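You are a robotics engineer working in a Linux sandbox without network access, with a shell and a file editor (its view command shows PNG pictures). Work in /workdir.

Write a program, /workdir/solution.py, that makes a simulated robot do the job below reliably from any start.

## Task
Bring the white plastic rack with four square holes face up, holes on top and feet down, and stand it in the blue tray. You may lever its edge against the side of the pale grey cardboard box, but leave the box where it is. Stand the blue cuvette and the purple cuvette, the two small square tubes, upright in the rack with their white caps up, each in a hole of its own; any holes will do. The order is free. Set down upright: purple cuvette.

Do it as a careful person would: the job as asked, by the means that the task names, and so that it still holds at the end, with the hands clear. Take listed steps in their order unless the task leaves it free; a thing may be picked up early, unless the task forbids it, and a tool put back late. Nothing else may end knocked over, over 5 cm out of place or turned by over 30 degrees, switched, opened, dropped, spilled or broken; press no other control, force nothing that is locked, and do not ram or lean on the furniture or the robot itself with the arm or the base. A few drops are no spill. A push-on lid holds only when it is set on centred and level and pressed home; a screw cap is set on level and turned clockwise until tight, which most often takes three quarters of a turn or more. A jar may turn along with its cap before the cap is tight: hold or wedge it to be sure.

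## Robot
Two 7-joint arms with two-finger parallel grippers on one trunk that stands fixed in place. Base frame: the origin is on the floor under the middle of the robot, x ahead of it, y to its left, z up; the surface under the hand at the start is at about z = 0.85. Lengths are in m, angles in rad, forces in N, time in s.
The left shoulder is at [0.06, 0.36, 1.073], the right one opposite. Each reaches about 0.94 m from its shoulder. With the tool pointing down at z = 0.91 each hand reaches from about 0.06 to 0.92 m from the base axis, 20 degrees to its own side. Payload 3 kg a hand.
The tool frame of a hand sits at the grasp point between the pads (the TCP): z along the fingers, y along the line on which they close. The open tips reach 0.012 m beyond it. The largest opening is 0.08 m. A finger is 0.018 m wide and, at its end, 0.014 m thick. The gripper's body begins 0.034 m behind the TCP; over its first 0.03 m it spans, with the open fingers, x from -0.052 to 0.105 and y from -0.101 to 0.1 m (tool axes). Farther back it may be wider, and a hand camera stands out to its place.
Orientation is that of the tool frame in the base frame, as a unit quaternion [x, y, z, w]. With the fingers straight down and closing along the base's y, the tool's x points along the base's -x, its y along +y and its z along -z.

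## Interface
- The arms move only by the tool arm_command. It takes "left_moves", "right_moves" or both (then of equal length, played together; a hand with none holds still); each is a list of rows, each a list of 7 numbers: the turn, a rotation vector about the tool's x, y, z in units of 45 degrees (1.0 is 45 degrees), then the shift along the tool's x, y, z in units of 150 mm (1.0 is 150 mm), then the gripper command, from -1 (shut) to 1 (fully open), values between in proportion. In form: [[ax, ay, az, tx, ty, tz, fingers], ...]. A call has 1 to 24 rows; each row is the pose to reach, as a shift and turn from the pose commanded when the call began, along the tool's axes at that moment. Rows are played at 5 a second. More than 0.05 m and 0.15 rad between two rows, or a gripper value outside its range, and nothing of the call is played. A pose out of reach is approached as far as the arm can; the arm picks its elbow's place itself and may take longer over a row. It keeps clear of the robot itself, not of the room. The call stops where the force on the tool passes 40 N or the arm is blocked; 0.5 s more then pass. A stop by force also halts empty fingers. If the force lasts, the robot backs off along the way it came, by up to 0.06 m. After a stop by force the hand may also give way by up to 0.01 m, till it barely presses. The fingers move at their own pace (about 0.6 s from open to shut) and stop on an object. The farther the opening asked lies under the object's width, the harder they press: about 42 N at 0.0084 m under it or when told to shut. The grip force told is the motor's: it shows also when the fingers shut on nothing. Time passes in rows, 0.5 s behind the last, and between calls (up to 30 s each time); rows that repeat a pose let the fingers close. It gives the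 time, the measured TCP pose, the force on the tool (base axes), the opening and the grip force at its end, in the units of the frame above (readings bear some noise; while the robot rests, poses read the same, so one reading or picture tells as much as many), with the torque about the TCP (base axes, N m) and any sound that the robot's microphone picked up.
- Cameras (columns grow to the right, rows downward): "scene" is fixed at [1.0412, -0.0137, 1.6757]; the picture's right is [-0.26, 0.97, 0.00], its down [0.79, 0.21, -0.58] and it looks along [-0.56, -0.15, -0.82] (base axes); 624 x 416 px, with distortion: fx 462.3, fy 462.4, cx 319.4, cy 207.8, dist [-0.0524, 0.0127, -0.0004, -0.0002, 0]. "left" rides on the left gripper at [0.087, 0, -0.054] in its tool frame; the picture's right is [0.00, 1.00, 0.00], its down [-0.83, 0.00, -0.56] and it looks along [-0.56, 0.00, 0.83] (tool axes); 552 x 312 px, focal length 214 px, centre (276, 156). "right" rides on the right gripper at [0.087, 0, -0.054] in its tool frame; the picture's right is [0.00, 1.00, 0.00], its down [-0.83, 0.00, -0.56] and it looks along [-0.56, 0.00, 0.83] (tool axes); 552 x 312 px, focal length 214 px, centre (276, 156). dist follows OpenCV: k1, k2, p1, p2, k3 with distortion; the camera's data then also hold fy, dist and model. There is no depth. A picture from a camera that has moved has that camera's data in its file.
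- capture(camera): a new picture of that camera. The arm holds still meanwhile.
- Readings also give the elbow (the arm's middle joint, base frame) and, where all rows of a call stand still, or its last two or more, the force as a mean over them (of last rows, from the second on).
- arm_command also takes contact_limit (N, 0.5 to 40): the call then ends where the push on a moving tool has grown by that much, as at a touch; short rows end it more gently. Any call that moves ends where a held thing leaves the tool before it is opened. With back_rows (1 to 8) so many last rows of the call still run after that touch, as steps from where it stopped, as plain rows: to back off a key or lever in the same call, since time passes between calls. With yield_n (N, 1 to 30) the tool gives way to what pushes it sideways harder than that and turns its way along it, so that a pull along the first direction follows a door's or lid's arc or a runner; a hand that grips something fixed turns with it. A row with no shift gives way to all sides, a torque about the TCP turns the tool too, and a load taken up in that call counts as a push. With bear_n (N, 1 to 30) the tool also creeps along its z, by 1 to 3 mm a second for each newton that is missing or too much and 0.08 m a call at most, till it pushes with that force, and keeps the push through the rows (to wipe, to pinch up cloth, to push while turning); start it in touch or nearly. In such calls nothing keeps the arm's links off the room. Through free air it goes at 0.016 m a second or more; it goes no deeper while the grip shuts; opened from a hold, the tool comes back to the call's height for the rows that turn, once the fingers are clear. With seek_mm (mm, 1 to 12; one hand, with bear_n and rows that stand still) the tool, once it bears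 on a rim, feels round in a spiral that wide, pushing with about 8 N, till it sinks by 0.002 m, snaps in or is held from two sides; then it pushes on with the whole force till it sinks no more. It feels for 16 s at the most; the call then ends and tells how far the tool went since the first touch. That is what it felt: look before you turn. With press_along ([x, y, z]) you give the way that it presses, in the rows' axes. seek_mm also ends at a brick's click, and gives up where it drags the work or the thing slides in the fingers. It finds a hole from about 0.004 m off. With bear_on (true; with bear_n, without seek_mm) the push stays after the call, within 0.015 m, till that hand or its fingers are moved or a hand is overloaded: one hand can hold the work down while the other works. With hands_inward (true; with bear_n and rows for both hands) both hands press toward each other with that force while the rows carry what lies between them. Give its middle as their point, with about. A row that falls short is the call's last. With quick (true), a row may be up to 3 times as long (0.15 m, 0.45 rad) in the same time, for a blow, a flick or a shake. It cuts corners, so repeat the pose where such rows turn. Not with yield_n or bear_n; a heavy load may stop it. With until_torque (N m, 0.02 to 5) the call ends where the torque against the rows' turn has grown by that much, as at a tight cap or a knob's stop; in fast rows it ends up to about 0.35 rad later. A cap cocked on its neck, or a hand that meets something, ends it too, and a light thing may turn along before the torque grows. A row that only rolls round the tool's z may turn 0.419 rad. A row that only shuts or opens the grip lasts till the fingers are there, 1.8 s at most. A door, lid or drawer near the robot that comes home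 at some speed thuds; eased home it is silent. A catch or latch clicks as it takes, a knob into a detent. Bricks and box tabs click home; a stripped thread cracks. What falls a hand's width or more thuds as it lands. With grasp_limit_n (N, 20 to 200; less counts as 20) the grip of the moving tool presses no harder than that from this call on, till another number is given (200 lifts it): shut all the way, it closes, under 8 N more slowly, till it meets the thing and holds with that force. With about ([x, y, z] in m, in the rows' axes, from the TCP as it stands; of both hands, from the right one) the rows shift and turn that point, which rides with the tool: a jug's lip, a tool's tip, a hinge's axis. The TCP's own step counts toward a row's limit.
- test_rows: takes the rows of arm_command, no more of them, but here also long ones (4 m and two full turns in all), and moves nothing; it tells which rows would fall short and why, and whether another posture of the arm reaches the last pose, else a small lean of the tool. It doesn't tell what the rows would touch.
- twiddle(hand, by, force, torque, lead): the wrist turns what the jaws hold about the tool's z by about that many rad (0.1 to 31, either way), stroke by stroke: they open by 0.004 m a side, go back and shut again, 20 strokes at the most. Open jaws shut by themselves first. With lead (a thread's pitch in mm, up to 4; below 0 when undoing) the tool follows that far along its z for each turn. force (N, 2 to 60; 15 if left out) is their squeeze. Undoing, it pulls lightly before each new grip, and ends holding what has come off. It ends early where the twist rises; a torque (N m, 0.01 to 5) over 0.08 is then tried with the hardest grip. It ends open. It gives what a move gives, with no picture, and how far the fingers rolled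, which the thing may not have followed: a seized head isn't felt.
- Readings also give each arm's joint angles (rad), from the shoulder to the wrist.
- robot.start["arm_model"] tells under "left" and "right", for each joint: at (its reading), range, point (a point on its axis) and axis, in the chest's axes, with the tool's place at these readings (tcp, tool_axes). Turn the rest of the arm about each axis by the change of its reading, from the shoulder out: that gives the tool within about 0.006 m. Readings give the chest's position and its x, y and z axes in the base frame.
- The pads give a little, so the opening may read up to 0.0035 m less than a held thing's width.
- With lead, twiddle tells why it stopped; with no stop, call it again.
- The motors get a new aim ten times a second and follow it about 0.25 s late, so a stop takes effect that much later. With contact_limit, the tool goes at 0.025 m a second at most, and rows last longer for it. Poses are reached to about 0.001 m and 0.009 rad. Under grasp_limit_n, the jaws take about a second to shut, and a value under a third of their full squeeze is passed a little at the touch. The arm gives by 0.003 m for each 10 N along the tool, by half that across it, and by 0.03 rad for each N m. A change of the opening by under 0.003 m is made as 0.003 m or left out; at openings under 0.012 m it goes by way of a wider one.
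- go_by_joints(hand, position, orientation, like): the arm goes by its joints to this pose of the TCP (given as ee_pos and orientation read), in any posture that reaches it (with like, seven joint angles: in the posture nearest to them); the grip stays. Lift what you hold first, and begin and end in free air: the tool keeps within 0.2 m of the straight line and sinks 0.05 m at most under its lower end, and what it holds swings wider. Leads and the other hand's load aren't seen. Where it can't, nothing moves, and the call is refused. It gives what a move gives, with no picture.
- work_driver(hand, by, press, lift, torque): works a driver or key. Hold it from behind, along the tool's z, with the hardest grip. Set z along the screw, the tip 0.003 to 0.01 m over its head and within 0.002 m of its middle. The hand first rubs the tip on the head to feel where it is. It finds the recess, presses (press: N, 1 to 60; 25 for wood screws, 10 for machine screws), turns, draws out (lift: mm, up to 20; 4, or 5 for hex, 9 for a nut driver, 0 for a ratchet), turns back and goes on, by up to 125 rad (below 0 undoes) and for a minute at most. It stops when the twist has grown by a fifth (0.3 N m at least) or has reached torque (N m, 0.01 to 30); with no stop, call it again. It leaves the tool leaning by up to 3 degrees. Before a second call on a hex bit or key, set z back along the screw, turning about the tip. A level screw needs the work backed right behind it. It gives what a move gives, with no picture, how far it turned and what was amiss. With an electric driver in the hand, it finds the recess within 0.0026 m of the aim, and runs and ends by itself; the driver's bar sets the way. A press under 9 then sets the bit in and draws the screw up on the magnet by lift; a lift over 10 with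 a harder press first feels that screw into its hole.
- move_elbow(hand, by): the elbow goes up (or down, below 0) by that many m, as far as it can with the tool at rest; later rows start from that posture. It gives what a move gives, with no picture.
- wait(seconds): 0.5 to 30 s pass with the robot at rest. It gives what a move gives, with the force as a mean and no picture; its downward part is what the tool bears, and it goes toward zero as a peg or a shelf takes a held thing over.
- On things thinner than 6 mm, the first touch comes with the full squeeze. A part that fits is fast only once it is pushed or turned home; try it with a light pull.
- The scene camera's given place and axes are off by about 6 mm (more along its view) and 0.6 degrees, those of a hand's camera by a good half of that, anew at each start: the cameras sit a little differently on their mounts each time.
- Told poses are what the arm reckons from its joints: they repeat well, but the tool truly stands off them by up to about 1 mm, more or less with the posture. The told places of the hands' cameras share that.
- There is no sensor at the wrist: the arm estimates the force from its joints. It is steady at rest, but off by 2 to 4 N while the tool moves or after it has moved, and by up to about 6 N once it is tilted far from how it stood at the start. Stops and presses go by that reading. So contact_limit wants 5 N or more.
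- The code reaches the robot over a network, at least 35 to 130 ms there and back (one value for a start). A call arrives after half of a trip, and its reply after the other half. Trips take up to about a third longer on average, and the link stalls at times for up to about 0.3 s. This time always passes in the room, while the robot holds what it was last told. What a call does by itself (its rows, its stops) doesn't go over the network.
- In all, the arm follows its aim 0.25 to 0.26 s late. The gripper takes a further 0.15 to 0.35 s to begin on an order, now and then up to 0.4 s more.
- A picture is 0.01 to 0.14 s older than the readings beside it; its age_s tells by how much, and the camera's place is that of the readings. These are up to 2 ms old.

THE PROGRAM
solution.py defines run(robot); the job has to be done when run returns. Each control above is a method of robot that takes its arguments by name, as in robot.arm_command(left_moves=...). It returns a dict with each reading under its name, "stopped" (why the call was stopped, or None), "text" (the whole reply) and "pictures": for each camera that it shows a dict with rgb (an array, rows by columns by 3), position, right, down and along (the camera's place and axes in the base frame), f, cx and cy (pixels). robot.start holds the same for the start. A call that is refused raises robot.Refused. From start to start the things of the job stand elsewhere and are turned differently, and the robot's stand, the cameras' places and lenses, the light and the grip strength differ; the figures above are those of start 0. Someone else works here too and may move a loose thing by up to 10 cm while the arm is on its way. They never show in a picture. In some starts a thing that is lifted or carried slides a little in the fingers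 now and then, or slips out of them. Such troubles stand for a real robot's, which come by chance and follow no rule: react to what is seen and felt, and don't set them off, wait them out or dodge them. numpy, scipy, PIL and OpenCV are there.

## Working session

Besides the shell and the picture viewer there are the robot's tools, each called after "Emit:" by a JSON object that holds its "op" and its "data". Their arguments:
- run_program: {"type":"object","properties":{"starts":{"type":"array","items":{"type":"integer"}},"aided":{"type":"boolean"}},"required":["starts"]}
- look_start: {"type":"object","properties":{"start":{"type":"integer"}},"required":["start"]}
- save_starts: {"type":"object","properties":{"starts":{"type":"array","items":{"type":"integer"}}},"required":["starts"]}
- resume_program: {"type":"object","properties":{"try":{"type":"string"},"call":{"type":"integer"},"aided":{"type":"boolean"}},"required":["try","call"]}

Start 0 reads:
t: 0.0
left_ee_pos: [0.5166, 0.0912, 1.2193]
left_orientation: [0.0, 1.0, 0.0, 0.0]
left_ft_force: [0.0, 0.0, 0.0]
left_ft_torque: [0.0, 0.0, 0.0]
left_width: 0.08
left_finger_force: 0.1
left_joint angles: [0.398, -0.101, 0.127, 1.805, 0.012, 1.438, 0.522]
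left_elbow: [0.1021, 0.331, 1.3962]
right_ee_pos: [0.4829, -0.3762, 1.2191]
right_orientation: [0.0, 1.0, 0.0, 0.001]
right_ft_force: [0.0, 0.0, 0.0]
right_ft_torque: [0.0, 0.0, 0.0]
right_width: 0.08
right_finger_force: 0.0
right_joint angles: [0.012, -0.429, -0.04, 2.131, -0.017, 1.438, -0.023]
right_elbow: [0.0029, -0.364, 1.3951]
chest position: [-0.0001, -0.0002, 1.0731]
chest axes: [[1.0, 0.0, 0.0], [0.0, 1.0, 0.0], [0.0, 0.0, 1.0]]
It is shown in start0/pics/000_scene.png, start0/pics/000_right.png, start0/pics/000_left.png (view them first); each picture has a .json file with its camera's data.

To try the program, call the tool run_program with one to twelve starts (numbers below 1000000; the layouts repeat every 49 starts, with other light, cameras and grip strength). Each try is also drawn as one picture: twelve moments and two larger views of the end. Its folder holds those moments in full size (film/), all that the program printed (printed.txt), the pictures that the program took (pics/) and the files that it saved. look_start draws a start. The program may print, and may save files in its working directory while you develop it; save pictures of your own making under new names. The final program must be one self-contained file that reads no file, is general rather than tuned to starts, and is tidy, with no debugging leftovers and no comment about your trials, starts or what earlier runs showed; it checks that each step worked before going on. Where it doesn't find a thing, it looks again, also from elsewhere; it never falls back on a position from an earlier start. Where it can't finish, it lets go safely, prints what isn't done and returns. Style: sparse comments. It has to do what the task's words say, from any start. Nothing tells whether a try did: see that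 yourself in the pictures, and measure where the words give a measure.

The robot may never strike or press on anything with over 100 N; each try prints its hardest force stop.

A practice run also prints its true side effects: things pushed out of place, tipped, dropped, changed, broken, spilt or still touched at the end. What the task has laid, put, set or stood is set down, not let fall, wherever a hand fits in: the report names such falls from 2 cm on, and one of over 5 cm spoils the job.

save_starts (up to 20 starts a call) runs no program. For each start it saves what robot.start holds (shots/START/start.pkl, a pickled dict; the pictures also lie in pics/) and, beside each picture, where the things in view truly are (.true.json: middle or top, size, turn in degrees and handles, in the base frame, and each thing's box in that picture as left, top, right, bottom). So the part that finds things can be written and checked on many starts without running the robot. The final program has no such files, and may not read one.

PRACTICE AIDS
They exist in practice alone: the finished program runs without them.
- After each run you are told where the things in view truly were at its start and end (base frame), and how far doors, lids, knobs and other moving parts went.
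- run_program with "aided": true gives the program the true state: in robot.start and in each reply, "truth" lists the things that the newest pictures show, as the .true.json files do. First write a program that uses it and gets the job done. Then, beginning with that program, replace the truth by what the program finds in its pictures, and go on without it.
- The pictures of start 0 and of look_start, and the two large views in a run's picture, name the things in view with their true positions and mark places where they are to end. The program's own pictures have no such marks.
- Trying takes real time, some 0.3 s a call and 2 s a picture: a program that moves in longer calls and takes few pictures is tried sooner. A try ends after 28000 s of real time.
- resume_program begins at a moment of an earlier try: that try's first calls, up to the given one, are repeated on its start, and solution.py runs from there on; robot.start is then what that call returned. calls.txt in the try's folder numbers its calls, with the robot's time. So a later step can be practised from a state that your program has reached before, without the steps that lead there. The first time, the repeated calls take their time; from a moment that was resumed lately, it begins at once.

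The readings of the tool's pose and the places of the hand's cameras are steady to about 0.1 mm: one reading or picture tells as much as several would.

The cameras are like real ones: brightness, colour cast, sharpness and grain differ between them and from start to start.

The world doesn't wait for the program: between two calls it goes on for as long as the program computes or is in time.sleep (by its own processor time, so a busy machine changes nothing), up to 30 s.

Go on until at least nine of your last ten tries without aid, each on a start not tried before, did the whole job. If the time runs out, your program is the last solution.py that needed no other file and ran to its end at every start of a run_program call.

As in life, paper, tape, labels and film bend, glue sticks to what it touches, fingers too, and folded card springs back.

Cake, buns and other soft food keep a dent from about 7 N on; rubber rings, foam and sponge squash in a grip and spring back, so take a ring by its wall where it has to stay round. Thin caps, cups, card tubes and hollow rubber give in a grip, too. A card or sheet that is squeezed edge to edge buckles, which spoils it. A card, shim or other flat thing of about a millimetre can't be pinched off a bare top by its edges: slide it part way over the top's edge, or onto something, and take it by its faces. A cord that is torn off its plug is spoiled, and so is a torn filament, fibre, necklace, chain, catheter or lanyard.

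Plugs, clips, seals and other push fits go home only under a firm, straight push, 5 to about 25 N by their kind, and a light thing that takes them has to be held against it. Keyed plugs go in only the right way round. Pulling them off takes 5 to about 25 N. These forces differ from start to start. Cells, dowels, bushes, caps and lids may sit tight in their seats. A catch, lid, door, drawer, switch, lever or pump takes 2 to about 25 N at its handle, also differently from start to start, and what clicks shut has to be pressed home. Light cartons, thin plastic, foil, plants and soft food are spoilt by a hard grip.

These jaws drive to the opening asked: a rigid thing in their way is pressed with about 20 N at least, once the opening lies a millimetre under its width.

```bash
cd /workdir; ls -laR . | head -50; cat start0/pics/*.json; nproc; free -g; python3 -c "import cv2, scipy, numpy; print(cv2.__version__, scipy.__version__, numpy.__version__)"; pip list 2>/dev/null
```

```text
.:
total 16
drwxr-xr-x  4 agent agent 4096 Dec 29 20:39 .
drwxr-xr-x 22 root  root  4096 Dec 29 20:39 ..
drwxr-xr-x  2 agent agent 4096 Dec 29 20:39 pics
drwxr-xr-x  3 agent agent 4096 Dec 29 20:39 start0

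./pics:
total 8
drwxr-xr-x 2 agent agent 4096 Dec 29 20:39 .
drwxr-xr-x 4 agent agent 4096 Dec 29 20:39 ..

./start0:
total 12
drwxr-xr-x 3 agent agent 4096 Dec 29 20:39 .
drwxr-xr-x 4 agent agent 4096 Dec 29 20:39 ..
drwxr-xr-x 2 agent agent 4096 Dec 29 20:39 pics

./start0/pics:
total 928
drwxr-xr-x 2 agent agent   4096 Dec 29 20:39 .
drwxr-xr-x 3 agent agent   4096 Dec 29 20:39 ..
-rw-r--r-- 1 agent agent    194 Jan  1  1970 000_left.json
-rw-r--r-- 1 agent agent 298006 Jan  1  1970 000_left.png
-rw-r--r-- 1 agent agent    194 Jan  1  1970 000_right.json
-rw-r--r-- 1 agent agent 242026 Jan  1  1970 000_right.png
-rw-r--r-- 1 agent agent    278 Jan  1  1970 000_scene.json
-rw-r--r-- 1 agent agent 384679 Jan  1  1970 000_scene.png
{"position": [0.4298, 0.0912, 1.2726], "right": [-0.0002, 1.0, 0.0007], "down": [0.8271, -0.0002, 0.562], "along": [0.562, 0.0008, -0.8271], "f": 214.0, "cx": 276.0, "cy": 156.0, "age_s": 0.039}{"position": [0.396, -0.3762, 1.2727], "right": [-0.0003, 1.0, 0.001], "down": [0.8263, -0.0002, 0.5632], "along": [0.5632, 0.001, -0.8263], "f": 214.0, "cx": 276.0, "cy": 156.0, "age_s": 0.034}{"position": [1.0412, -0.0137, 1.6757], "right": [-0.2616, 0.9652, 0.0], "down": [0.7875, 0.2135, -0.5782], "along": [-0.558, -0.1513, -0.8159], "f": 462.3, "cx": 319.4, "cy": 207.8, "fy": 462.4, "dist": [-0.0524, 0.0127, -0.0004, -0.0002, 0], "model": "radial", "age_s": 0.028}2
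               total        used        free      shared  buff/cache   available
Mem:               3           0           3           0           0           3
Swap:              0           0           0
4.12.0 1.16.1 2.3.5
```

View /workdir/start0/pics/000_scene.png

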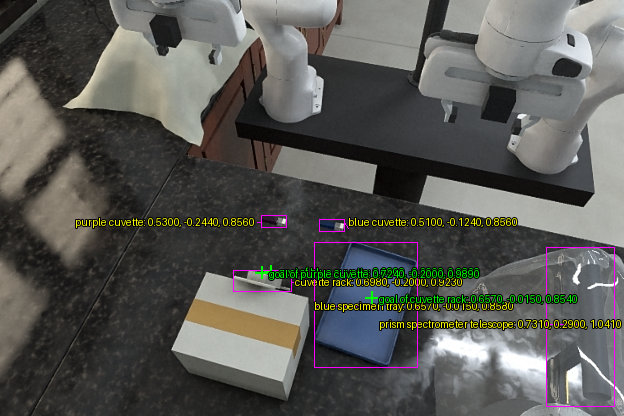

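View /workdir/start0/pics/000_right.png

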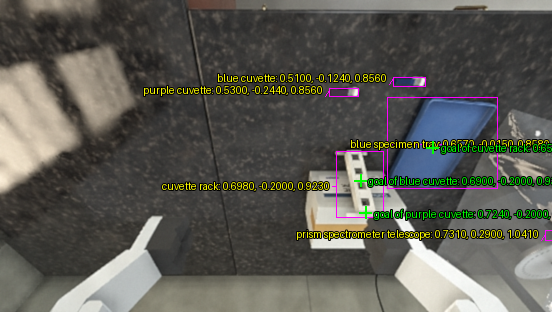

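View /workdir/start0/pics/000_left.png

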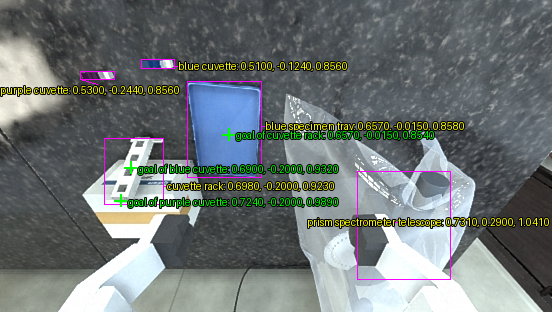

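Emit:
{"op": "save_starts", "data": {"starts": [0,1,2,3,4,5,6,7,8,9,10,11,12,13,14,15,16,17,18,19]}}

```text
shots/0: start.pkl, pics/000_scene.true.json, pics/000_right.true.json, pics/000_left.true.json
shots/1: start.pkl, pics/000_scene.true.json, pics/000_right.true.json, pics/000_left.true.json
shots/2: start.pkl, pics/000_scene.true.json, pics/000_right.true.json, pics/000_left.true.json
shots/3: start.pkl, pics/000_scene.true.json, pics/000_right.true.json, pics/000_left.true.json
shots/4: start.pkl, pics/000_scene.true.json, pics/000_right.true.json, pics/000_left.true.json
shots/5: start.pkl, pics/000_scene.true.json, pics/000_right.true.json, pics/000_left.true.json
shots/6: start.pkl, pics/000_scene.true.json, pics/000_right.true.json, pics/000_left.true.json
shots/7: start.pkl, pics/000_scene.true.json, pics/000_right.true.json, pics/000_left.true.json
shots/8: start.pkl, pics/000_scene.true.json, pics/000_right.true.json, pics/000_left.true.json
shots/9: start.pkl, pics/000_scene.true.json, pics/000_right.true.json, pics/000_left.true.json
shots/10: start.pkl, pics/000_scene.true.json, pics/000_right.true.json, pics/000_left.true.json
shots/11: start.pkl, pics/000_scene.true.json, pics/000_right.true.json, pics/000_left.true.json
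shots/12: start.pkl, pics/000_scene.true.json, pics/000_right.true.json, pics/000_left.true.json
shots/13: start.pkl, pics/000_scene.true.json, pics/000_right.true.json, pics/000_left.true.json
shots/14: start.pkl, pics/000_scene.true.json, pics/000_right.true.json, pics/000_left.true.json
shots/15: start.pkl, pics/000_scene.true.json, pics/000_right.true.json, pics/000_left.true.json
shots/16: start.pkl, pics/000_scene.true.json, pics/000_right.true.json, pics/000_left.true.json
shots/17: start.pkl, pics/000_scene.true.json, pics/000_right.true.json, pics/000_left.true.json
shots/18: start.pkl, pics/000_scene.true.json, pics/000_right.true.json, pics/000_left.true.json
shots/19: start.pkl, pics/000_scene.true.json, pics/000_right.true.json, pics/000_left.true.json
```

```bash
cd /workdir; ls -R shots/0; cat shots/0/pics/000_scene.true.json; echo; cat shots/1/pics/000_scene.true.json; python3 -c "
import pickle
d=pickle.load(open('shots/0/start.pkl','rb'))
for k,v in d.items():
    if k=='pictures':
        for c,p in v.items(): print(c,{a:(b if a!='rgb' else b.shape) for a,b in p.items()})
    else: print(k,v)
"
```

```text
shots/0:
pics
start.pkl

shots/0/pics:
000_left.json
000_left.png
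000_left.true.json
000_right.json
000_right.png
000_right.true.json
000_scene.json
000_scene.png
000_scene.true.json
{"time_s": 0.0, "things": [{"name": "cuvette rack", "centre": [0.698, -0.2, 0.923], "size": [0.152, 0.072, 0.02], "yaw": 180.0, "tilt": 65, "foot_top_z": [0.85, 0.996], "box": [233, 270, 291, 291]}, {"name": "coupon tray", "top": [0.657, -0.015, 0.854], "size": [0.214, 0.134], "yaw": 175.0}, {"name": "blue cuvette", "centre": [0.51, -0.124, 0.856], "size": [0.013, 0.013, 0.052], "yaw": -180.0, "tilt": 89, "foot_top_z": [0.849, 0.863], "box": [319, 219, 344, 231]}, {"name": "purple cuvette", "centre": [0.53, -0.244, 0.856], "size": [0.013, 0.013, 0.052], "yaw": -180.0, "tilt": 89, "foot_top_z": [0.849, 0.863], "box": [261, 215, 286, 227]}, {"name": "prism spectrometer telescope", "centre": [0.731, 0.29, 1.041], "handles": [[0.66, 0.29, 1.075]], "moves": "turns", "axis": [0.0, 0.0, -1.0], "pivot": [0.89, 0.29, 0.95], "now": 0.0, "shut_open": [0.0, 70.0], "box": [546, 247, 614, 406]}, {"name": "blue specimen tray", "centre": [0.657, -0.015, 0.858], "size": [0.22, 0.14, 0.016], "yaw": 175.0, "tilt": 0, "foot_top_z": [0.85, 0.866], "box": [314, 242, 417, 367]}]}
{"time_s": 0.0, "things": [{"name": "cuvette rack", "centre": [0.698, -0.2, 0.923], "size": [0.152, 0.072, 0.02], "yaw": 180.0, "tilt": 65, "foot_top_z": [0.85, 0.996], "box": [268, 336, 321, 353]}, {"name": "coupon tray", "top": [0.593, 0.009, 0.854], "size": [0.214, 0.134], "yaw": 167.0}, {"name": "blue cuvette", "centre": [0.51, -0.124, 0.856], "size": [0.013, 0.013, 0.052], "yaw": 180.0, "tilt": 89, "foot_top_z": [0.849, 0.863], "box": [322, 259, 352, 270]}, {"name": "purple cuvette", "centre": [0.53, -0.244, 0.856], "size": [0.013, 0.013, 0.052], "yaw": 180.0, "tilt": 89, "foot_top_z": [0.849, 0.863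], "box": [255, 271, 285, 282]}, {"name": "blue specimen tray", "centre": [0.593, 0.009, 0.858], "size": [0.22, 0.14, 0.016], "yaw": 167.0, "tilt": 0, "foot_top_z": [0.85, 0.866], "box": [370, 242, 460, 368]}, {"name": "box of spare lamps", "centre": [0.8, -0.2, 0.91], "size": [0.18, 0.14, 0.12], "yaw": -90.0, "tilt": 0, "foot_top_z": [0.85, 0.97], "box": [225, 349, 369, 424]}]}stopped None
text t: 0.0
left_ee_pos: [0.5166, 0.0912, 1.2193]
left_orientation: [0.0, 1.0, 0.0, 0.0]
left_ft_force: [0.0, 0.0, 0.0]
left_ft_torque: [0.0, 0.0, 0.0]
left_width: 0.08
left_finger_force: 0.1
left_joint angles: [0.398, -0.101, 0.127, 1.805, 0.012, 1.438, 0.522]
left_elbow: [0.1021, 0.331, 1.3962]
right_ee_pos: [0.4829, -0.3762, 1.2191]
right_orientation: [0.0, 1.0, 0.0, 0.001]
right_ft_force: [0.0, 0.0, 0.0]
right_ft_torque: [0.0, 0.0, 0.0]
right_width: 0.08
right_finger_force: 0.0
right_joint angles: [0.012, -0.429, -0.04, 2.131, -0.017, 1.438, -0.023]
right_elbow: [0.0029, -0.364, 1.3951]
chest position: [-0.0001, -0.0002, 1.0731]
chest axes: [[1.0, 0.0, 0.0], [0.0, 1.0, 0.0], [0.0, 0.0, 1.0]]
t 0.0
left_ee_pos [0.5166, 0.0912, 1.2193]
left_orientation [0.0, 1.0, 0.0, 0.0]
left_ft_force [0.0, 0.0, 0.0]
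left_ft_torque [0.0, 0.0, 0.0]
left_width 0.08
left_finger_force 0.1
left_joint angles [0.398, -0.101, 0.127, 1.805, 0.012, 1.438, 0.522]
left_elbow [0.1021, 0.331, 1.3962]
right_ee_pos [0.4829, -0.3762, 1.2191]
right_orientation [0.0, 1.0, 0.0, 0.001]
right_ft_force [0.0, 0.0, 0.0]
right_ft_torque [0.0, 0.0, 0.0]
right_width 0.08
right_finger_force 0.0
right_joint angles [0.012, -0.429, -0.04, 2.131, -0.017, 1.438, -0.023]
right_elbow [0.0029, -0.364, 1.3951]
chest position [-0.0001, -0.0002, 1.0731]
chest axes [[1.0, 0.0, 0.0], [0.0, 1.0, 0.0], [0.0, 0.0, 1.0]]
scene {'position': array([ 1.0412, -0.0137,  1.6757]), 'right': array([-0.2616,  0.9652,  0.    ]), 'down': array([ 0.7875,  0.2135, -0.5782]), 'along': array([-0.558 , -0.1513, -0.8159]), 'f': 462.3, 'cx': 319.4, 'cy': 207.8, 'fy': 462.4, 'dist': array([-0.0524,  0.0127, -0.0004, -0.0002,  0.    ]), 'model': 'radial', 'age_s': 0.028, 'rgb': (416, 624, 3)}
right {'position': array([ 0.396 , -0.3762,  1.2727]), 'right': array([-3.e-04,  1.e+00,  1.e-03]), 'down': array([ 8.263e-01, -2.000e-04,  5.632e-01]), 'along': array([ 0.5632,  0.001 , -0.8263]), 'f': 214.0, 'cx': 276.0, 'cy': 156.0, 'age_s': 0.034, 'rgb': (312, 552, 3)}
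left {'position': array([0.4298, 0.0912, 1.2726]), 'right': array([-2.e-04,  1.e+00,  7.e-04]), 'down': array([ 8.271e-01, -2.000e-04,  5.620e-01]), 'along': array([ 5.620e-01,  8.000e-04, -8.271e-01]), 'f': 214.0, 'cx': 276.0, 'cy': 156.0, 'age_s': 0.039, 'rgb': (312, 552, 3)}
arm_model {'left': {'at': [0.39724, -0.10123, 0.12723, 1.80467, 0.01309, 1.43745, 0.52168], 'range': [[-2.86234, 2.86234], [-1.72788, 1.72788], [-2.86234, 2.86234], [0.10472, 3.03687], [-2.86234, 2.86234], [-0.57596, 3.12414], [-3.64774, 2.07694]], 'point': [[0.06, 0.36, 0.0], [0.06, 0.36, 0.0], [0.0306, 0.3723, 0.3144], [0.1016, 0.3312, 0.3227], [0.4405, 0.135, 0.3533], [0.4405, 0.135, 0.3533], [0.5167, 0.0912, 0.2463]], 'axis': [[0.0, 0.0, -1.0], [0.3868, 0.9222, 0.0], [0.0931, -0.0391, -0.9949], [0.5001, 0.8659, 0.0128], [-0.8591, 0.4942, 0.1331], [0.4986, 0.8668, -0.0001], [0.0002, 0.0, 1.0]], 'slides': [False, False, False, False, False, False, False], 'tcp': [0.5167, 0.0912, 0.1463], 'tool_axes': [[-1.0, 0.0004, 0.0002], [0.0004, 1.0, 0.0], [-0.0002, 0.0, -1.0]]}, 'right': {'at': [0.01257, -0.42953, -0.04084, 2.13157, -0.01658, 1.43833, -0.02217], 'range': [[-2.86234, 2.86234], [-1.72788, 1.72788], [-2.86234, 2.86234], [0.10472, 3.03687], [-2.86234, 2.86234], [-0.57596, 3.12414], [-3.64774, 2.07694]], 'point': [[0.06, -0.36, 0.0], [0.06, -0.36, 0.0], [-0.0716, -0.3617, 0.2873], [0.0034, -0.3641, 0.3216], [0.3948, -0.3742, 0.353], [0.3948, -0.3742, 0.353], [0.4828, -0.3762, 0.2461]], 'axis': [[0.0, 0.0, 1.0], [-0.0126, 0.9999, 0.0], [-0.4164, -0.0052, 0.9092], [0.0246, 0.9996, 0.017], [0.9911, -0.0221, -0.1311], [0.0224, 0.9998, 0.0005], [0.001, 0.0005, -1.0]], 'slides': [False, False, False, False, False, False, False], 'tcp': [0.4829, -0.3761, 0.1461], 'tool_axes': [[-1.0, 0.0002, -0.001],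 [0.0002, 1.0, 0.0005], [0.001, 0.0005, -1.0]]}}
```

Emit:
{"op": "save_starts", "data": {"starts": [20,21,22,23,24,25,26,27,28,29,30,31,32,33,34,35,36,37,38,39]}}

```text
shots/20: start.pkl, pics/000_scene.true.json, pics/000_right.true.json, pics/000_left.true.json
shots/21: start.pkl, pics/000_scene.true.json, pics/000_right.true.json, pics/000_left.true.json
shots/22: start.pkl, pics/000_scene.true.json, pics/000_right.true.json, pics/000_left.true.json
shots/23: start.pkl, pics/000_scene.true.json, pics/000_right.true.json, pics/000_left.true.json
shots/24: start.pkl, pics/000_scene.true.json, pics/000_right.true.json, pics/000_left.true.json
shots/25: start.pkl, pics/000_scene.true.json, pics/000_right.true.json, pics/000_left.true.json
shots/26: start.pkl, pics/000_scene.true.json, pics/000_right.true.json, pics/000_left.true.json
shots/27: start.pkl, pics/000_scene.true.json, pics/000_right.true.json, pics/000_left.true.json
shots/28: start.pkl, pics/000_scene.true.json, pics/000_right.true.json, pics/000_left.true.json
shots/29: start.pkl, pics/000_scene.true.json, pics/000_right.true.json, pics/000_left.true.json
shots/30: start.pkl, pics/000_scene.true.json, pics/000_right.true.json, pics/000_left.true.json
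shots/31: start.pkl, pics/000_scene.true.json, pics/000_right.true.json, pics/000_left.true.json
shots/32: start.pkl, pics/000_scene.true.json, pics/000_right.true.json, pics/000_left.true.json
shots/33: start.pkl, pics/000_scene.true.json, pics/000_right.true.json, pics/000_left.true.json
shots/34: start.pkl, pics/000_scene.true.json, pics/000_right.true.json, pics/000_left.true.json
shots/35: start.pkl, pics/000_scene.true.json, pics/000_right.true.json, pics/000_left.true.json
shots/36: start.pkl, pics/000_scene.true.json, pics/000_right.true.json, pics/000_left.true.json
shots/37: start.pkl, pics/000_scene.true.json, pics/000_right.true.json, pics/000_left.true.json
shots/38: start.pkl, pics/000_scene.true.json, pics/000_right.true.json, pics/000_left.true.json
shots/39: start.pkl, pics/000_scene.true.json, pics/000_right.true.json, pics/000_left.true.json
```

Emit:
{"op": "save_starts", "data": {"starts": [40,41,42,43,44,45,46,47,48,49,50,51,52,53,54,55,56,57,58,59]}}

```text
shots/40: start.pkl, pics/000_scene.true.json, pics/000_right.true.json, pics/000_left.true.json
shots/41: start.pkl, pics/000_scene.true.json, pics/000_right.true.json, pics/000_left.true.json
shots/42: start.pkl, pics/000_scene.true.json, pics/000_right.true.json, pics/000_left.true.json
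shots/43: start.pkl, pics/000_scene.true.json, pics/000_right.true.json, pics/000_left.true.json
shots/44: start.pkl, pics/000_scene.true.json, pics/000_right.true.json, pics/000_left.true.json
shots/45: start.pkl, pics/000_scene.true.json, pics/000_right.true.json, pics/000_left.true.json
shots/46: start.pkl, pics/000_scene.true.json, pics/000_right.true.json, pics/000_left.true.json
shots/47: start.pkl, pics/000_scene.true.json, pics/000_right.true.json, pics/000_left.true.json
shots/48: start.pkl, pics/000_scene.true.json, pics/000_right.true.json, pics/000_left.true.json
shots/49: start.pkl, pics/000_scene.true.json, pics/000_right.true.json, pics/000_left.true.json
shots/50: start.pkl, pics/000_scene.true.json, pics/000_right.true.json, pics/000_left.true.json
shots/51: start.pkl, pics/000_scene.true.json, pics/000_right.true.json, pics/000_left.true.json
shots/52: start.pkl, pics/000_scene.true.json, pics/000_right.true.json, pics/000_left.true.json
shots/53: start.pkl, pics/000_scene.true.json, pics/000_right.true.json, pics/000_left.true.json
shots/54: start.pkl, pics/000_scene.true.json, pics/000_right.true.json, pics/000_left.true.json
shots/55: start.pkl, pics/000_scene.true.json, pics/000_right.true.json, pics/000_left.true.json
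shots/56: start.pkl, pics/000_scene.true.json, pics/000_right.true.json, pics/000_left.true.json
shots/57: start.pkl, pics/000_scene.true.json, pics/000_right.true.json, pics/000_left.true.json
shots/58: start.pkl, pics/000_scene.true.json, pics/000_right.true.json, pics/000_left.true.json
shots/59: start.pkl, pics/000_scene.true.json, pics/000_right.true.json, pics/000_left.true.json
```

```bash
cd /workdir; mkdir -p dev; cat > dev/lst.py <<'E'
import json,pickle,glob
for s in range(60):
    th={}
    for c in ['scene','left','right']:
        for t in json.load(open(f'shots/{s}/pics/000_{c}.true.json'))['things']:
            th[t['name']]=t
    d=pickle.load(open(f'shots/{s}/start.pkl','rb'))
    def f(n):
        if n not in th: return '-'
        t=th[n]; return f"{t['centre']} y{t['yaw']:.0f} t{t['tilt']}"
    print(s,'R',f('cuvette rack'),'T',f('blue specimen tray'),'B',f('blue cuvette'),'P',f('purple cuvette'),'X',f('box of spare lamps'),[n for n in th if n not in('cuvette rack','blue specimen tray','blue cuvette','purple cuvette','box of spare lamps','coupon tray')])
E
python3 dev/lst.py
```

```text
0 R [0.698, -0.2, 0.923] y180 t65 T [0.657, -0.015, 0.858] y175 t0 B [0.51, -0.124, 0.856] y-180 t89 P [0.53, -0.244, 0.856] y-180 t89 X - ['prism spectrometer telescope']
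1 R [0.698, -0.2, 0.923] y180 t65 T [0.593, 0.009, 0.858] y167 t0 B [0.51, -0.124, 0.856] y180 t89 P [0.53, -0.244, 0.856] y180 t89 X [0.8, -0.2, 0.91] y-90 t0 []
2 R [0.698, -0.2, 0.923] y180 t65 T [0.477, 0.014, 0.858] y1 t0 B [0.51, -0.124, 0.856] y-180 t89 P [0.53, -0.244, 0.856] y-180 t89 X - ['prism spectrometer telescope', 'spectrometer cover']
3 R [0.698, -0.2, 0.923] y180 t65 T [0.555, 0.009, 0.858] y175 t0 B [0.51, -0.124, 0.856] y-180 t89 P [0.53, -0.244, 0.856] y-180 t89 X [0.8, -0.2, 0.91] y-90 t0 ['prism spectrometer telescope', 'spectrometer cover', 'prism spectrometer']
4 R [0.698, -0.2, 0.923] y180 t65 T [0.618, 0.017, 0.858] y1 t0 B [0.51, -0.124, 0.856] y-180 t89 P [0.53, -0.244, 0.856] y-180 t89 X [0.8, -0.2, 0.91] y-90 t0 ['prism spectrometer telescope', 'spectrometer cover', 'prism spectrometer']
5 R [0.694, -0.193, 0.922] y180 t62 T [0.623, 0.016, 0.858] y-9 t0 B [0.51, -0.124, 0.856] y-180 t89 P [0.53, -0.244, 0.856] y-180 t89 X - ['prism spectrometer telescope', 'spectrometer cover']
6 R [0.698, -0.2, 0.923] y180 t65 T - B [0.51, -0.124, 0.856] y-180 t89 P [0.53, -0.244, 0.856] y-180 t89 X - []
7 R [0.713, -0.318, 0.86] y158 t180 T [0.609, -0.069, 0.858] y90 t0 B [0.51, -0.124, 0.856] y-180 t89 P [0.53, -0.244, 0.856] y-180 t89 X - ['prism spectrometer telescope']
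8 R [0.698, -0.25, 0.923] y180 t65 T [0.68, -0.05, 0.858] y167 t0 B [0.51, -0.174, 0.856] y-180 t89 P [0.53, -0.294, 0.856] y-180 t89 X - ['prism spectrometer telescope', 'spectrometer cover']
9 R [0.648, -0.25, 0.923] y180 t65 T [0.457, -0.044, 0.858] y169 t0 B [0.46, -0.174, 0.856] y-180 t89 P [0.48, -0.294, 0.856] y-180 t89 X [0.75, -0.25, 0.91] y-90 t0 ['prism spectrometer telescope', 'spectrometer cover', 'prism spectrometer']
10 R [0.748, -0.25, 0.923] y180 t65 T [0.519, -0.007, 0.858] y84 t0 B [0.56, -0.174, 0.856] y-180 t89 P [0.58, -0.294, 0.856] y-180 t89 X - ['prism spectrometer telescope']
11 R [0.677, -0.318, 0.86] y135 t180 T [0.617, -0.067, 0.858] y-85 t0 B [0.51, -0.124, 0.856] y-180 t89 P [0.53, -0.244, 0.856] y-180 t89 X [0.801, -0.2, 0.91] y-90 t0 ['prism spectrometer telescope', 'spectrometer cover']
12 R [0.694, -0.243, 0.922] y180 t62 T [0.522, -0.035, 0.858] y-168 t0 B [0.51, -0.174, 0.856] y-180 t89 P [0.53, -0.294, 0.856] y-180 t89 X - ['prism spectrometer telescope', 'spectrometer cover']
13 R [0.649, -0.275, 0.929] y128 t63 T [0.557, -0.11, 0.858] y-87 t0 B [0.46, -0.174, 0.856] y180 t89 P [0.48, -0.294, 0.856] y180 t89 X [0.751, -0.25, 0.91] y-90 t0 ['prism spectrometer telescope', 'spectrometer cover']
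14 R [0.648, -0.2, 0.923] y180 t65 T [0.662, -0.008, 0.858] y6 t0 B [0.46, -0.124, 0.856] y-180 t89 P [0.48, -0.244, 0.856] y-180 t89 X - ['prism spectrometer telescope']
15 R [0.594, -0.193, 0.922] y180 t62 T [0.576, 0.031, 0.858] y177 t0 B [0.41, -0.124, 0.856] y-180 t89 P [0.43, -0.244, 0.856] y-180 t89 X [0.701, -0.2, 0.91] y-90 t0 ['prism spectrometer telescope', 'spectrometer cover', 'prism spectrometer']
16 R [0.748, -0.2, 0.923] y180 t65 T [0.819, -0.002, 0.858] y9 t0 B [0.56, -0.124, 0.856] y-180 t89 P [0.58, -0.244, 0.856] y-180 t89 X [0.85, -0.2, 0.91] y-90 t0 ['prism spectrometer telescope', 'spectrometer cover']
17 R [0.697, -0.25, 0.923] y180 t65 T [0.615, -0.063, 0.858] y-91 t0 B [0.51, -0.174, 0.856] y180 t89 P [0.53, -0.294, 0.856] y180 t89 X [0.8, -0.25, 0.91] y-90 t0 ['prism spectrometer telescope', 'spectrometer cover']
18 R [0.698, -0.2, 0.923] y180 t65 T [0.662, -0.007, 0.858] y8 t0 B [0.51, -0.124, 0.856] y-180 t89 P [0.53, -0.244, 0.856] y-180 t89 X - ['prism spectrometer telescope', 'spectrometer cover', 'prism spectrometer']
19 R [0.698, -0.2, 0.923] y180 t65 T [0.658, 0.009, 0.858] y173 t0 B [0.51, -0.124, 0.856] y-180 t89 P [0.53, -0.244, 0.856] y-180 t89 X - []
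20 R [0.698, -0.25, 0.923] y180 t65 T [0.597, -0.034, 0.858] y173 t0 B [0.51, -0.174, 0.856] y-180 t89 P [0.53, -0.294, 0.856] y-180 t89 X - []
21 R [0.698, -0.2, 0.923] y180 t65 T [0.615, -0.025, 0.858] y84 t0 B [0.51, -0.124, 0.856] y-180 t89 P [0.53, -0.244, 0.856] y-180 t89 X - ['prism spectrometer telescope', 'spectrometer cover']
22 R [0.598, -0.2, 0.923] y180 t65 T [0.446, 0.0, 0.858] y-2 t0 B [0.41, -0.124, 0.856] y-180 t89 P [0.43, -0.244, 0.856] y-180 t89 X [0.7, -0.2, 0.91] y-90 t0 ['prism spectrometer telescope', 'spectrometer cover', 'prism spectrometer']
23 R [0.631, -0.18, 0.937] y-166 t78 T [0.576, -0.114, 0.858] y-88 t0 B [0.46, -0.124, 0.856] y180 t89 P [0.48, -0.244, 0.856] y180 t89 X - ['prism spectrometer telescope']
24 R [0.748, -0.2, 0.923] y180 t65 T [0.548, 0.024, 0.858] y-2 t0 B [0.56, -0.124, 0.856] y-180 t89 P [0.58, -0.244, 0.856] y-180 t89 X - ['prism spectrometer telescope', 'spectrometer cover']
25 R [0.748, -0.2, 0.923] y180 t65 T [0.707, 0.015, 0.858] y0 t0 B [0.56, -0.124, 0.856] y-180 t89 P [0.58, -0.244, 0.856] y-180 t89 X - ['prism spectrometer telescope', 'spectrometer cover']
26 R [0.64, -0.071, 0.864] y-80 t180 T - B [0.51, -0.124, 0.856] y180 t89 P [0.53, -0.244, 0.856] y180 t89 X - []
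27 R [0.644, -0.193, 0.922] y180 t62 T [0.559, 0.015, 0.858] y11 t0 B [0.46, -0.124, 0.856] y-180 t89 P [0.48, -0.244, 0.856] y-180 t89 X [0.751, -0.2, 0.91] y-90 t0 ['prism spectrometer telescope', 'spectrometer cover']
28 R [0.698, -0.2, 0.923] y180 t65 T [0.599, 0.006, 0.858] y175 t0 B [0.51, -0.124, 0.856] y-180 t89 P [0.53, -0.244, 0.856] y-180 t89 X [0.8, -0.2, 0.91] y-90 t0 ['prism spectrometer telescope']
29 R [0.648, -0.2, 0.923] y180 t65 T [0.425, 0.047, 0.858] y-90 t0 B [0.46, -0.124, 0.856] y-180 t89 P [0.48, -0.244, 0.856] y-180 t89 X [0.75, -0.2, 0.91] y-90 t0 ['prism spectrometer telescope', 'spectrometer cover']
30 R [0.694, -0.193, 0.922] y180 t62 T [0.605, 0.013, 0.858] y-164 t0 B [0.51, -0.124, 0.856] y-180 t89 P [0.53, -0.244, 0.856] y-180 t89 X - ['prism spectrometer telescope', 'spectrometer cover']
31 R [0.698, -0.25, 0.923] y180 t65 T [0.799, -0.041, 0.858] y-170 t0 B [0.51, -0.174, 0.856] y-180 t89 P [0.53, -0.294, 0.856] y-180 t89 X - ['prism spectrometer telescope', 'spectrometer cover']
32 R [0.698, -0.2, 0.923] y180 t65 T [0.8, 0.013, 0.858] y176 t0 B [0.51, -0.124, 0.856] y-180 t89 P [0.53, -0.244, 0.856] y-180 t89 X [0.8, -0.2, 0.91] y-90 t0 ['prism spectrometer telescope', 'spectrometer cover']
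33 R [0.698, -0.2, 0.923] y180 t65 T [0.602, 0.013, 0.858] y-178 t0 B [0.51, -0.124, 0.856] y-180 t89 P [0.53, -0.244, 0.856] y-180 t89 X [0.8, -0.2, 0.91] y-90 t0 ['prism spectrometer telescope', 'spectrometer cover', 'prism spectrometer']
34 R [0.644, -0.193, 0.922] y180 t62 T [0.442, 0.07, 0.858] y-91 t0 B [0.46, -0.124, 0.856] y-180 t89 P [0.48, -0.244, 0.856] y-180 t89 X [0.751, -0.2, 0.91] y-90 t0 ['prism spectrometer telescope', 'spectrometer cover']
35 R [0.698, -0.2, 0.923] y180 t65 T [0.614, -0.049, 0.858] y97 t0 B [0.51, -0.124, 0.856] y-180 t89 P [0.53, -0.244, 0.856] y-180 t89 X - ['prism spectrometer telescope', 'spectrometer cover']
36 R [0.644, -0.193, 0.922] y180 t62 T [0.546, 0.013, 0.858] y-168 t0 B [0.46, -0.124, 0.856] y-180 t89 P [0.48, -0.244, 0.856] y-180 t89 X [0.751, -0.2, 0.91] y-90 t0 ['prism spectrometer telescope', 'spectrometer cover']
37 R [0.694, -0.241, 0.86] y179 t0 T [0.687, -0.081, 0.858] y86 t0 B [0.56, -0.124, 0.856] y-180 t89 P [0.58, -0.244, 0.856] y-180 t89 X - ['prism spectrometer telescope', 'spectrometer cover', 'prism spectrometer']
38 R [0.724, -0.312, 0.86] y127 t180 T [0.668, -0.06, 0.858] y80 t0 B [0.56, -0.124, 0.856] y180 t89 P [0.58, -0.244, 0.856] y180 t89 X [0.851, -0.2, 0.91] y-90 t0 ['prism spectrometer telescope', 'spectrometer cover']
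39 R [0.644, -0.243, 0.922] y180 t62 T [0.442, -0.036, 0.858] y9 t0 B [0.46, -0.174, 0.856] y-180 t89 P [0.48, -0.294, 0.856] y-180 t89 X - ['prism spectrometer telescope']
40 R [0.698, -0.25, 0.923] y180 t65 T [0.65, -0.032, 0.858] y-174 t0 B [0.51, -0.174, 0.856] y-180 t89 P [0.53, -0.294, 0.856] y-180 t89 X - ['prism spectrometer telescope', 'spectrometer cover']
41 R [0.674, -0.302, 0.86] y140 t180 T [0.624, -0.055, 0.858] y77 t0 B [0.51, -0.124, 0.856] y-180 t89 P [0.53, -0.244, 0.856] y-180 t89 X - ['prism spectrometer telescope', 'spectrometer cover']
42 R [0.698, -0.2, 0.923] y180 t65 T [0.499, 0.004, 0.858] y-7 t0 B [0.51, -0.124, 0.856] y-180 t89 P [0.53, -0.244, 0.856] y-180 t89 X [0.8, -0.2, 0.91] y-90 t0 ['prism spectrometer telescope', 'spectrometer cover']
43 R [0.694, -0.193, 0.922] y180 t62 T [0.489, 0.075, 0.858] y92 t0 B [0.51, -0.124, 0.856] y-180 t89 P [0.53, -0.244, 0.856] y-180 t89 X [0.801, -0.2, 0.91] y-90 t0 ['prism spectrometer telescope', 'spectrometer cover']
44 R [0.698, -0.2, 0.923] y180 t65 T [0.639, -0.03, 0.858] y-92 t0 B [0.51, -0.124, 0.856] y-180 t89 P [0.53, -0.244, 0.856] y-180 t89 X [0.8, -0.2, 0.91] y-90 t0 ['prism spectrometer telescope', 'spectrometer cover']
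45 R [0.698, -0.2, 0.923] y180 t65 T - B [0.51, -0.124, 0.856] y-180 t89 P [0.53, -0.244, 0.856] y-180 t89 X - []
46 R [0.694, -0.243, 0.922] y180 t62 T [0.623, -0.063, 0.858] y99 t0 B [0.51, -0.174, 0.856] y-180 t89 P [0.53, -0.294, 0.856] y-180 t89 X - ['prism spectrometer telescope', 'spectrometer cover']
47 R [0.698, -0.25, 0.923] y180 t65 T [0.682, -0.028, 0.858] y177 t0 B [0.51, -0.174, 0.856] y-180 t89 P [0.53, -0.294, 0.856] y-180 t89 X - ['prism spectrometer telescope']
48 R [0.698, -0.2, 0.923] y180 t65 T [0.682, 0.024, 0.858] y-179 t0 B [0.51, -0.124, 0.856] y-180 t89 P [0.53, -0.244, 0.856] y-180 t89 X - ['prism spectrometer telescope', 'spectrometer cover']
49 R [0.698, -0.2, 0.923] y180 t65 T [0.657, -0.015, 0.858] y175 t0 B [0.51, -0.124, 0.856] y-180 t89 P [0.53, -0.244, 0.856] y-180 t89 X - ['prism spectrometer telescope', 'spectrometer cover']
50 R [0.698, -0.2, 0.923] y180 t65 T [0.593, 0.009, 0.858] y167 t0 B [0.51, -0.124, 0.856] y-180 t89 P [0.53, -0.244, 0.856] y-180 t89 X [0.8, -0.2, 0.91] y-90 t0 ['prism spectrometer telescope', 'spectrometer cover', 'prism spectrometer']
51 R [0.698, -0.2, 0.923] y180 t65 T [0.477, 0.014, 0.858] y1 t0 B [0.51, -0.124, 0.856] y-180 t89 P [0.53, -0.244, 0.856] y-180 t89 X [0.8, -0.2, 0.91] y-90 t0 ['prism spectrometer telescope', 'spectrometer cover']
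52 R [0.698, -0.2, 0.923] y180 t65 T [0.555, 0.009, 0.858] y175 t0 B [0.51, -0.124, 0.856] y-180 t89 P [0.53, -0.244, 0.856] y-180 t89 X [0.8, -0.2, 0.91] y-90 t0 ['prism spectrometer telescope']
53 R [0.698, -0.2, 0.923] y180 t65 T [0.618, 0.017, 0.858] y1 t0 B [0.51, -0.124, 0.856] y180 t89 P [0.53, -0.244, 0.856] y180 t89 X - ['prism spectrometer telescope']
54 R [0.694, -0.193, 0.922] y180 t62 T [0.623, 0.016, 0.858] y-9 t0 B [0.51, -0.124, 0.856] y-180 t89 P [0.53, -0.244, 0.856] y-180 t89 X - ['prism spectrometer telescope', 'spectrometer cover']
55 R [0.698, -0.2, 0.923] y180 t65 T - B [0.51, -0.124, 0.856] y-180 t89 P [0.53, -0.244, 0.856] y-180 t89 X - []
56 R [0.713, -0.318, 0.86] y158 t180 T [0.609, -0.069, 0.858] y90 t0 B [0.51, -0.124, 0.856] y-180 t89 P [0.53, -0.244, 0.856] y-180 t89 X [0.801, -0.2, 0.91] y-90 t0 ['prism spectrometer telescope', 'spectrometer cover']
57 R [0.698, -0.25, 0.923] y180 t65 T [0.68, -0.05, 0.858] y167 t0 B [0.51, -0.174, 0.856] y-180 t89 P [0.53, -0.294, 0.856] y-180 t89 X - ['prism spectrometer telescope']
58 R [0.648, -0.25, 0.923] y180 t65 T [0.457, -0.044, 0.858] y169 t0 B [0.46, -0.174, 0.856] y-180 t89 P [0.48, -0.294, 0.856] y-180 t89 X [0.75, -0.25, 0.91] y-90 t0 ['prism spectrometer telescope', 'spectrometer cover', 'prism spectrometer']
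59 R [0.748, -0.25, 0.923] y180 t65 T [0.519, -0.007, 0.858] y84 t0 B [0.56, -0.174, 0.856] y-180 t89 P [0.58, -0.294, 0.856] y-180 t89 X - ['prism spectrometer telescope']
```

```bash
cd /workdir; cat > dev/mont.py <<'E'
import sys,pickle,cv2,numpy as np
cam=sys.argv[1]; ss=[int(a) for a in sys.argv[3:]]
ims=[]
for s in ss:
    d=pickle.load(open(f'shots/{s}/start.pkl','rb'))
    im=d['pictures'][cam]['rgb'][:,:,::-1].copy()
    if cam=='scene': im=cv2.resize(im,(624,416))
    cv2.putText(im,str(s),(5,25),0,0.9,(0,255,255),2)
    ims.append(im)
n=3
while len(ims)%n: ims.append(np.zeros_like(ims[0]))
cv2.imwrite(sys.argv[2],np.vstack([np.hstack(ims[i:i+n]) for i in range(0,len(ims),n)]))
E
python3 dev/mont.py scene /tmp/a.png 0 1 2 3 5 6 7 11 13; python3 dev/mont.py scene /tmp/b.png 23 26 37 38 41 45 16 22 29;python3 dev/mont.py right /tmp/c.png 0 1 5 6 7 11 13 23 26 37 38 41
```

```text
(no output)
```

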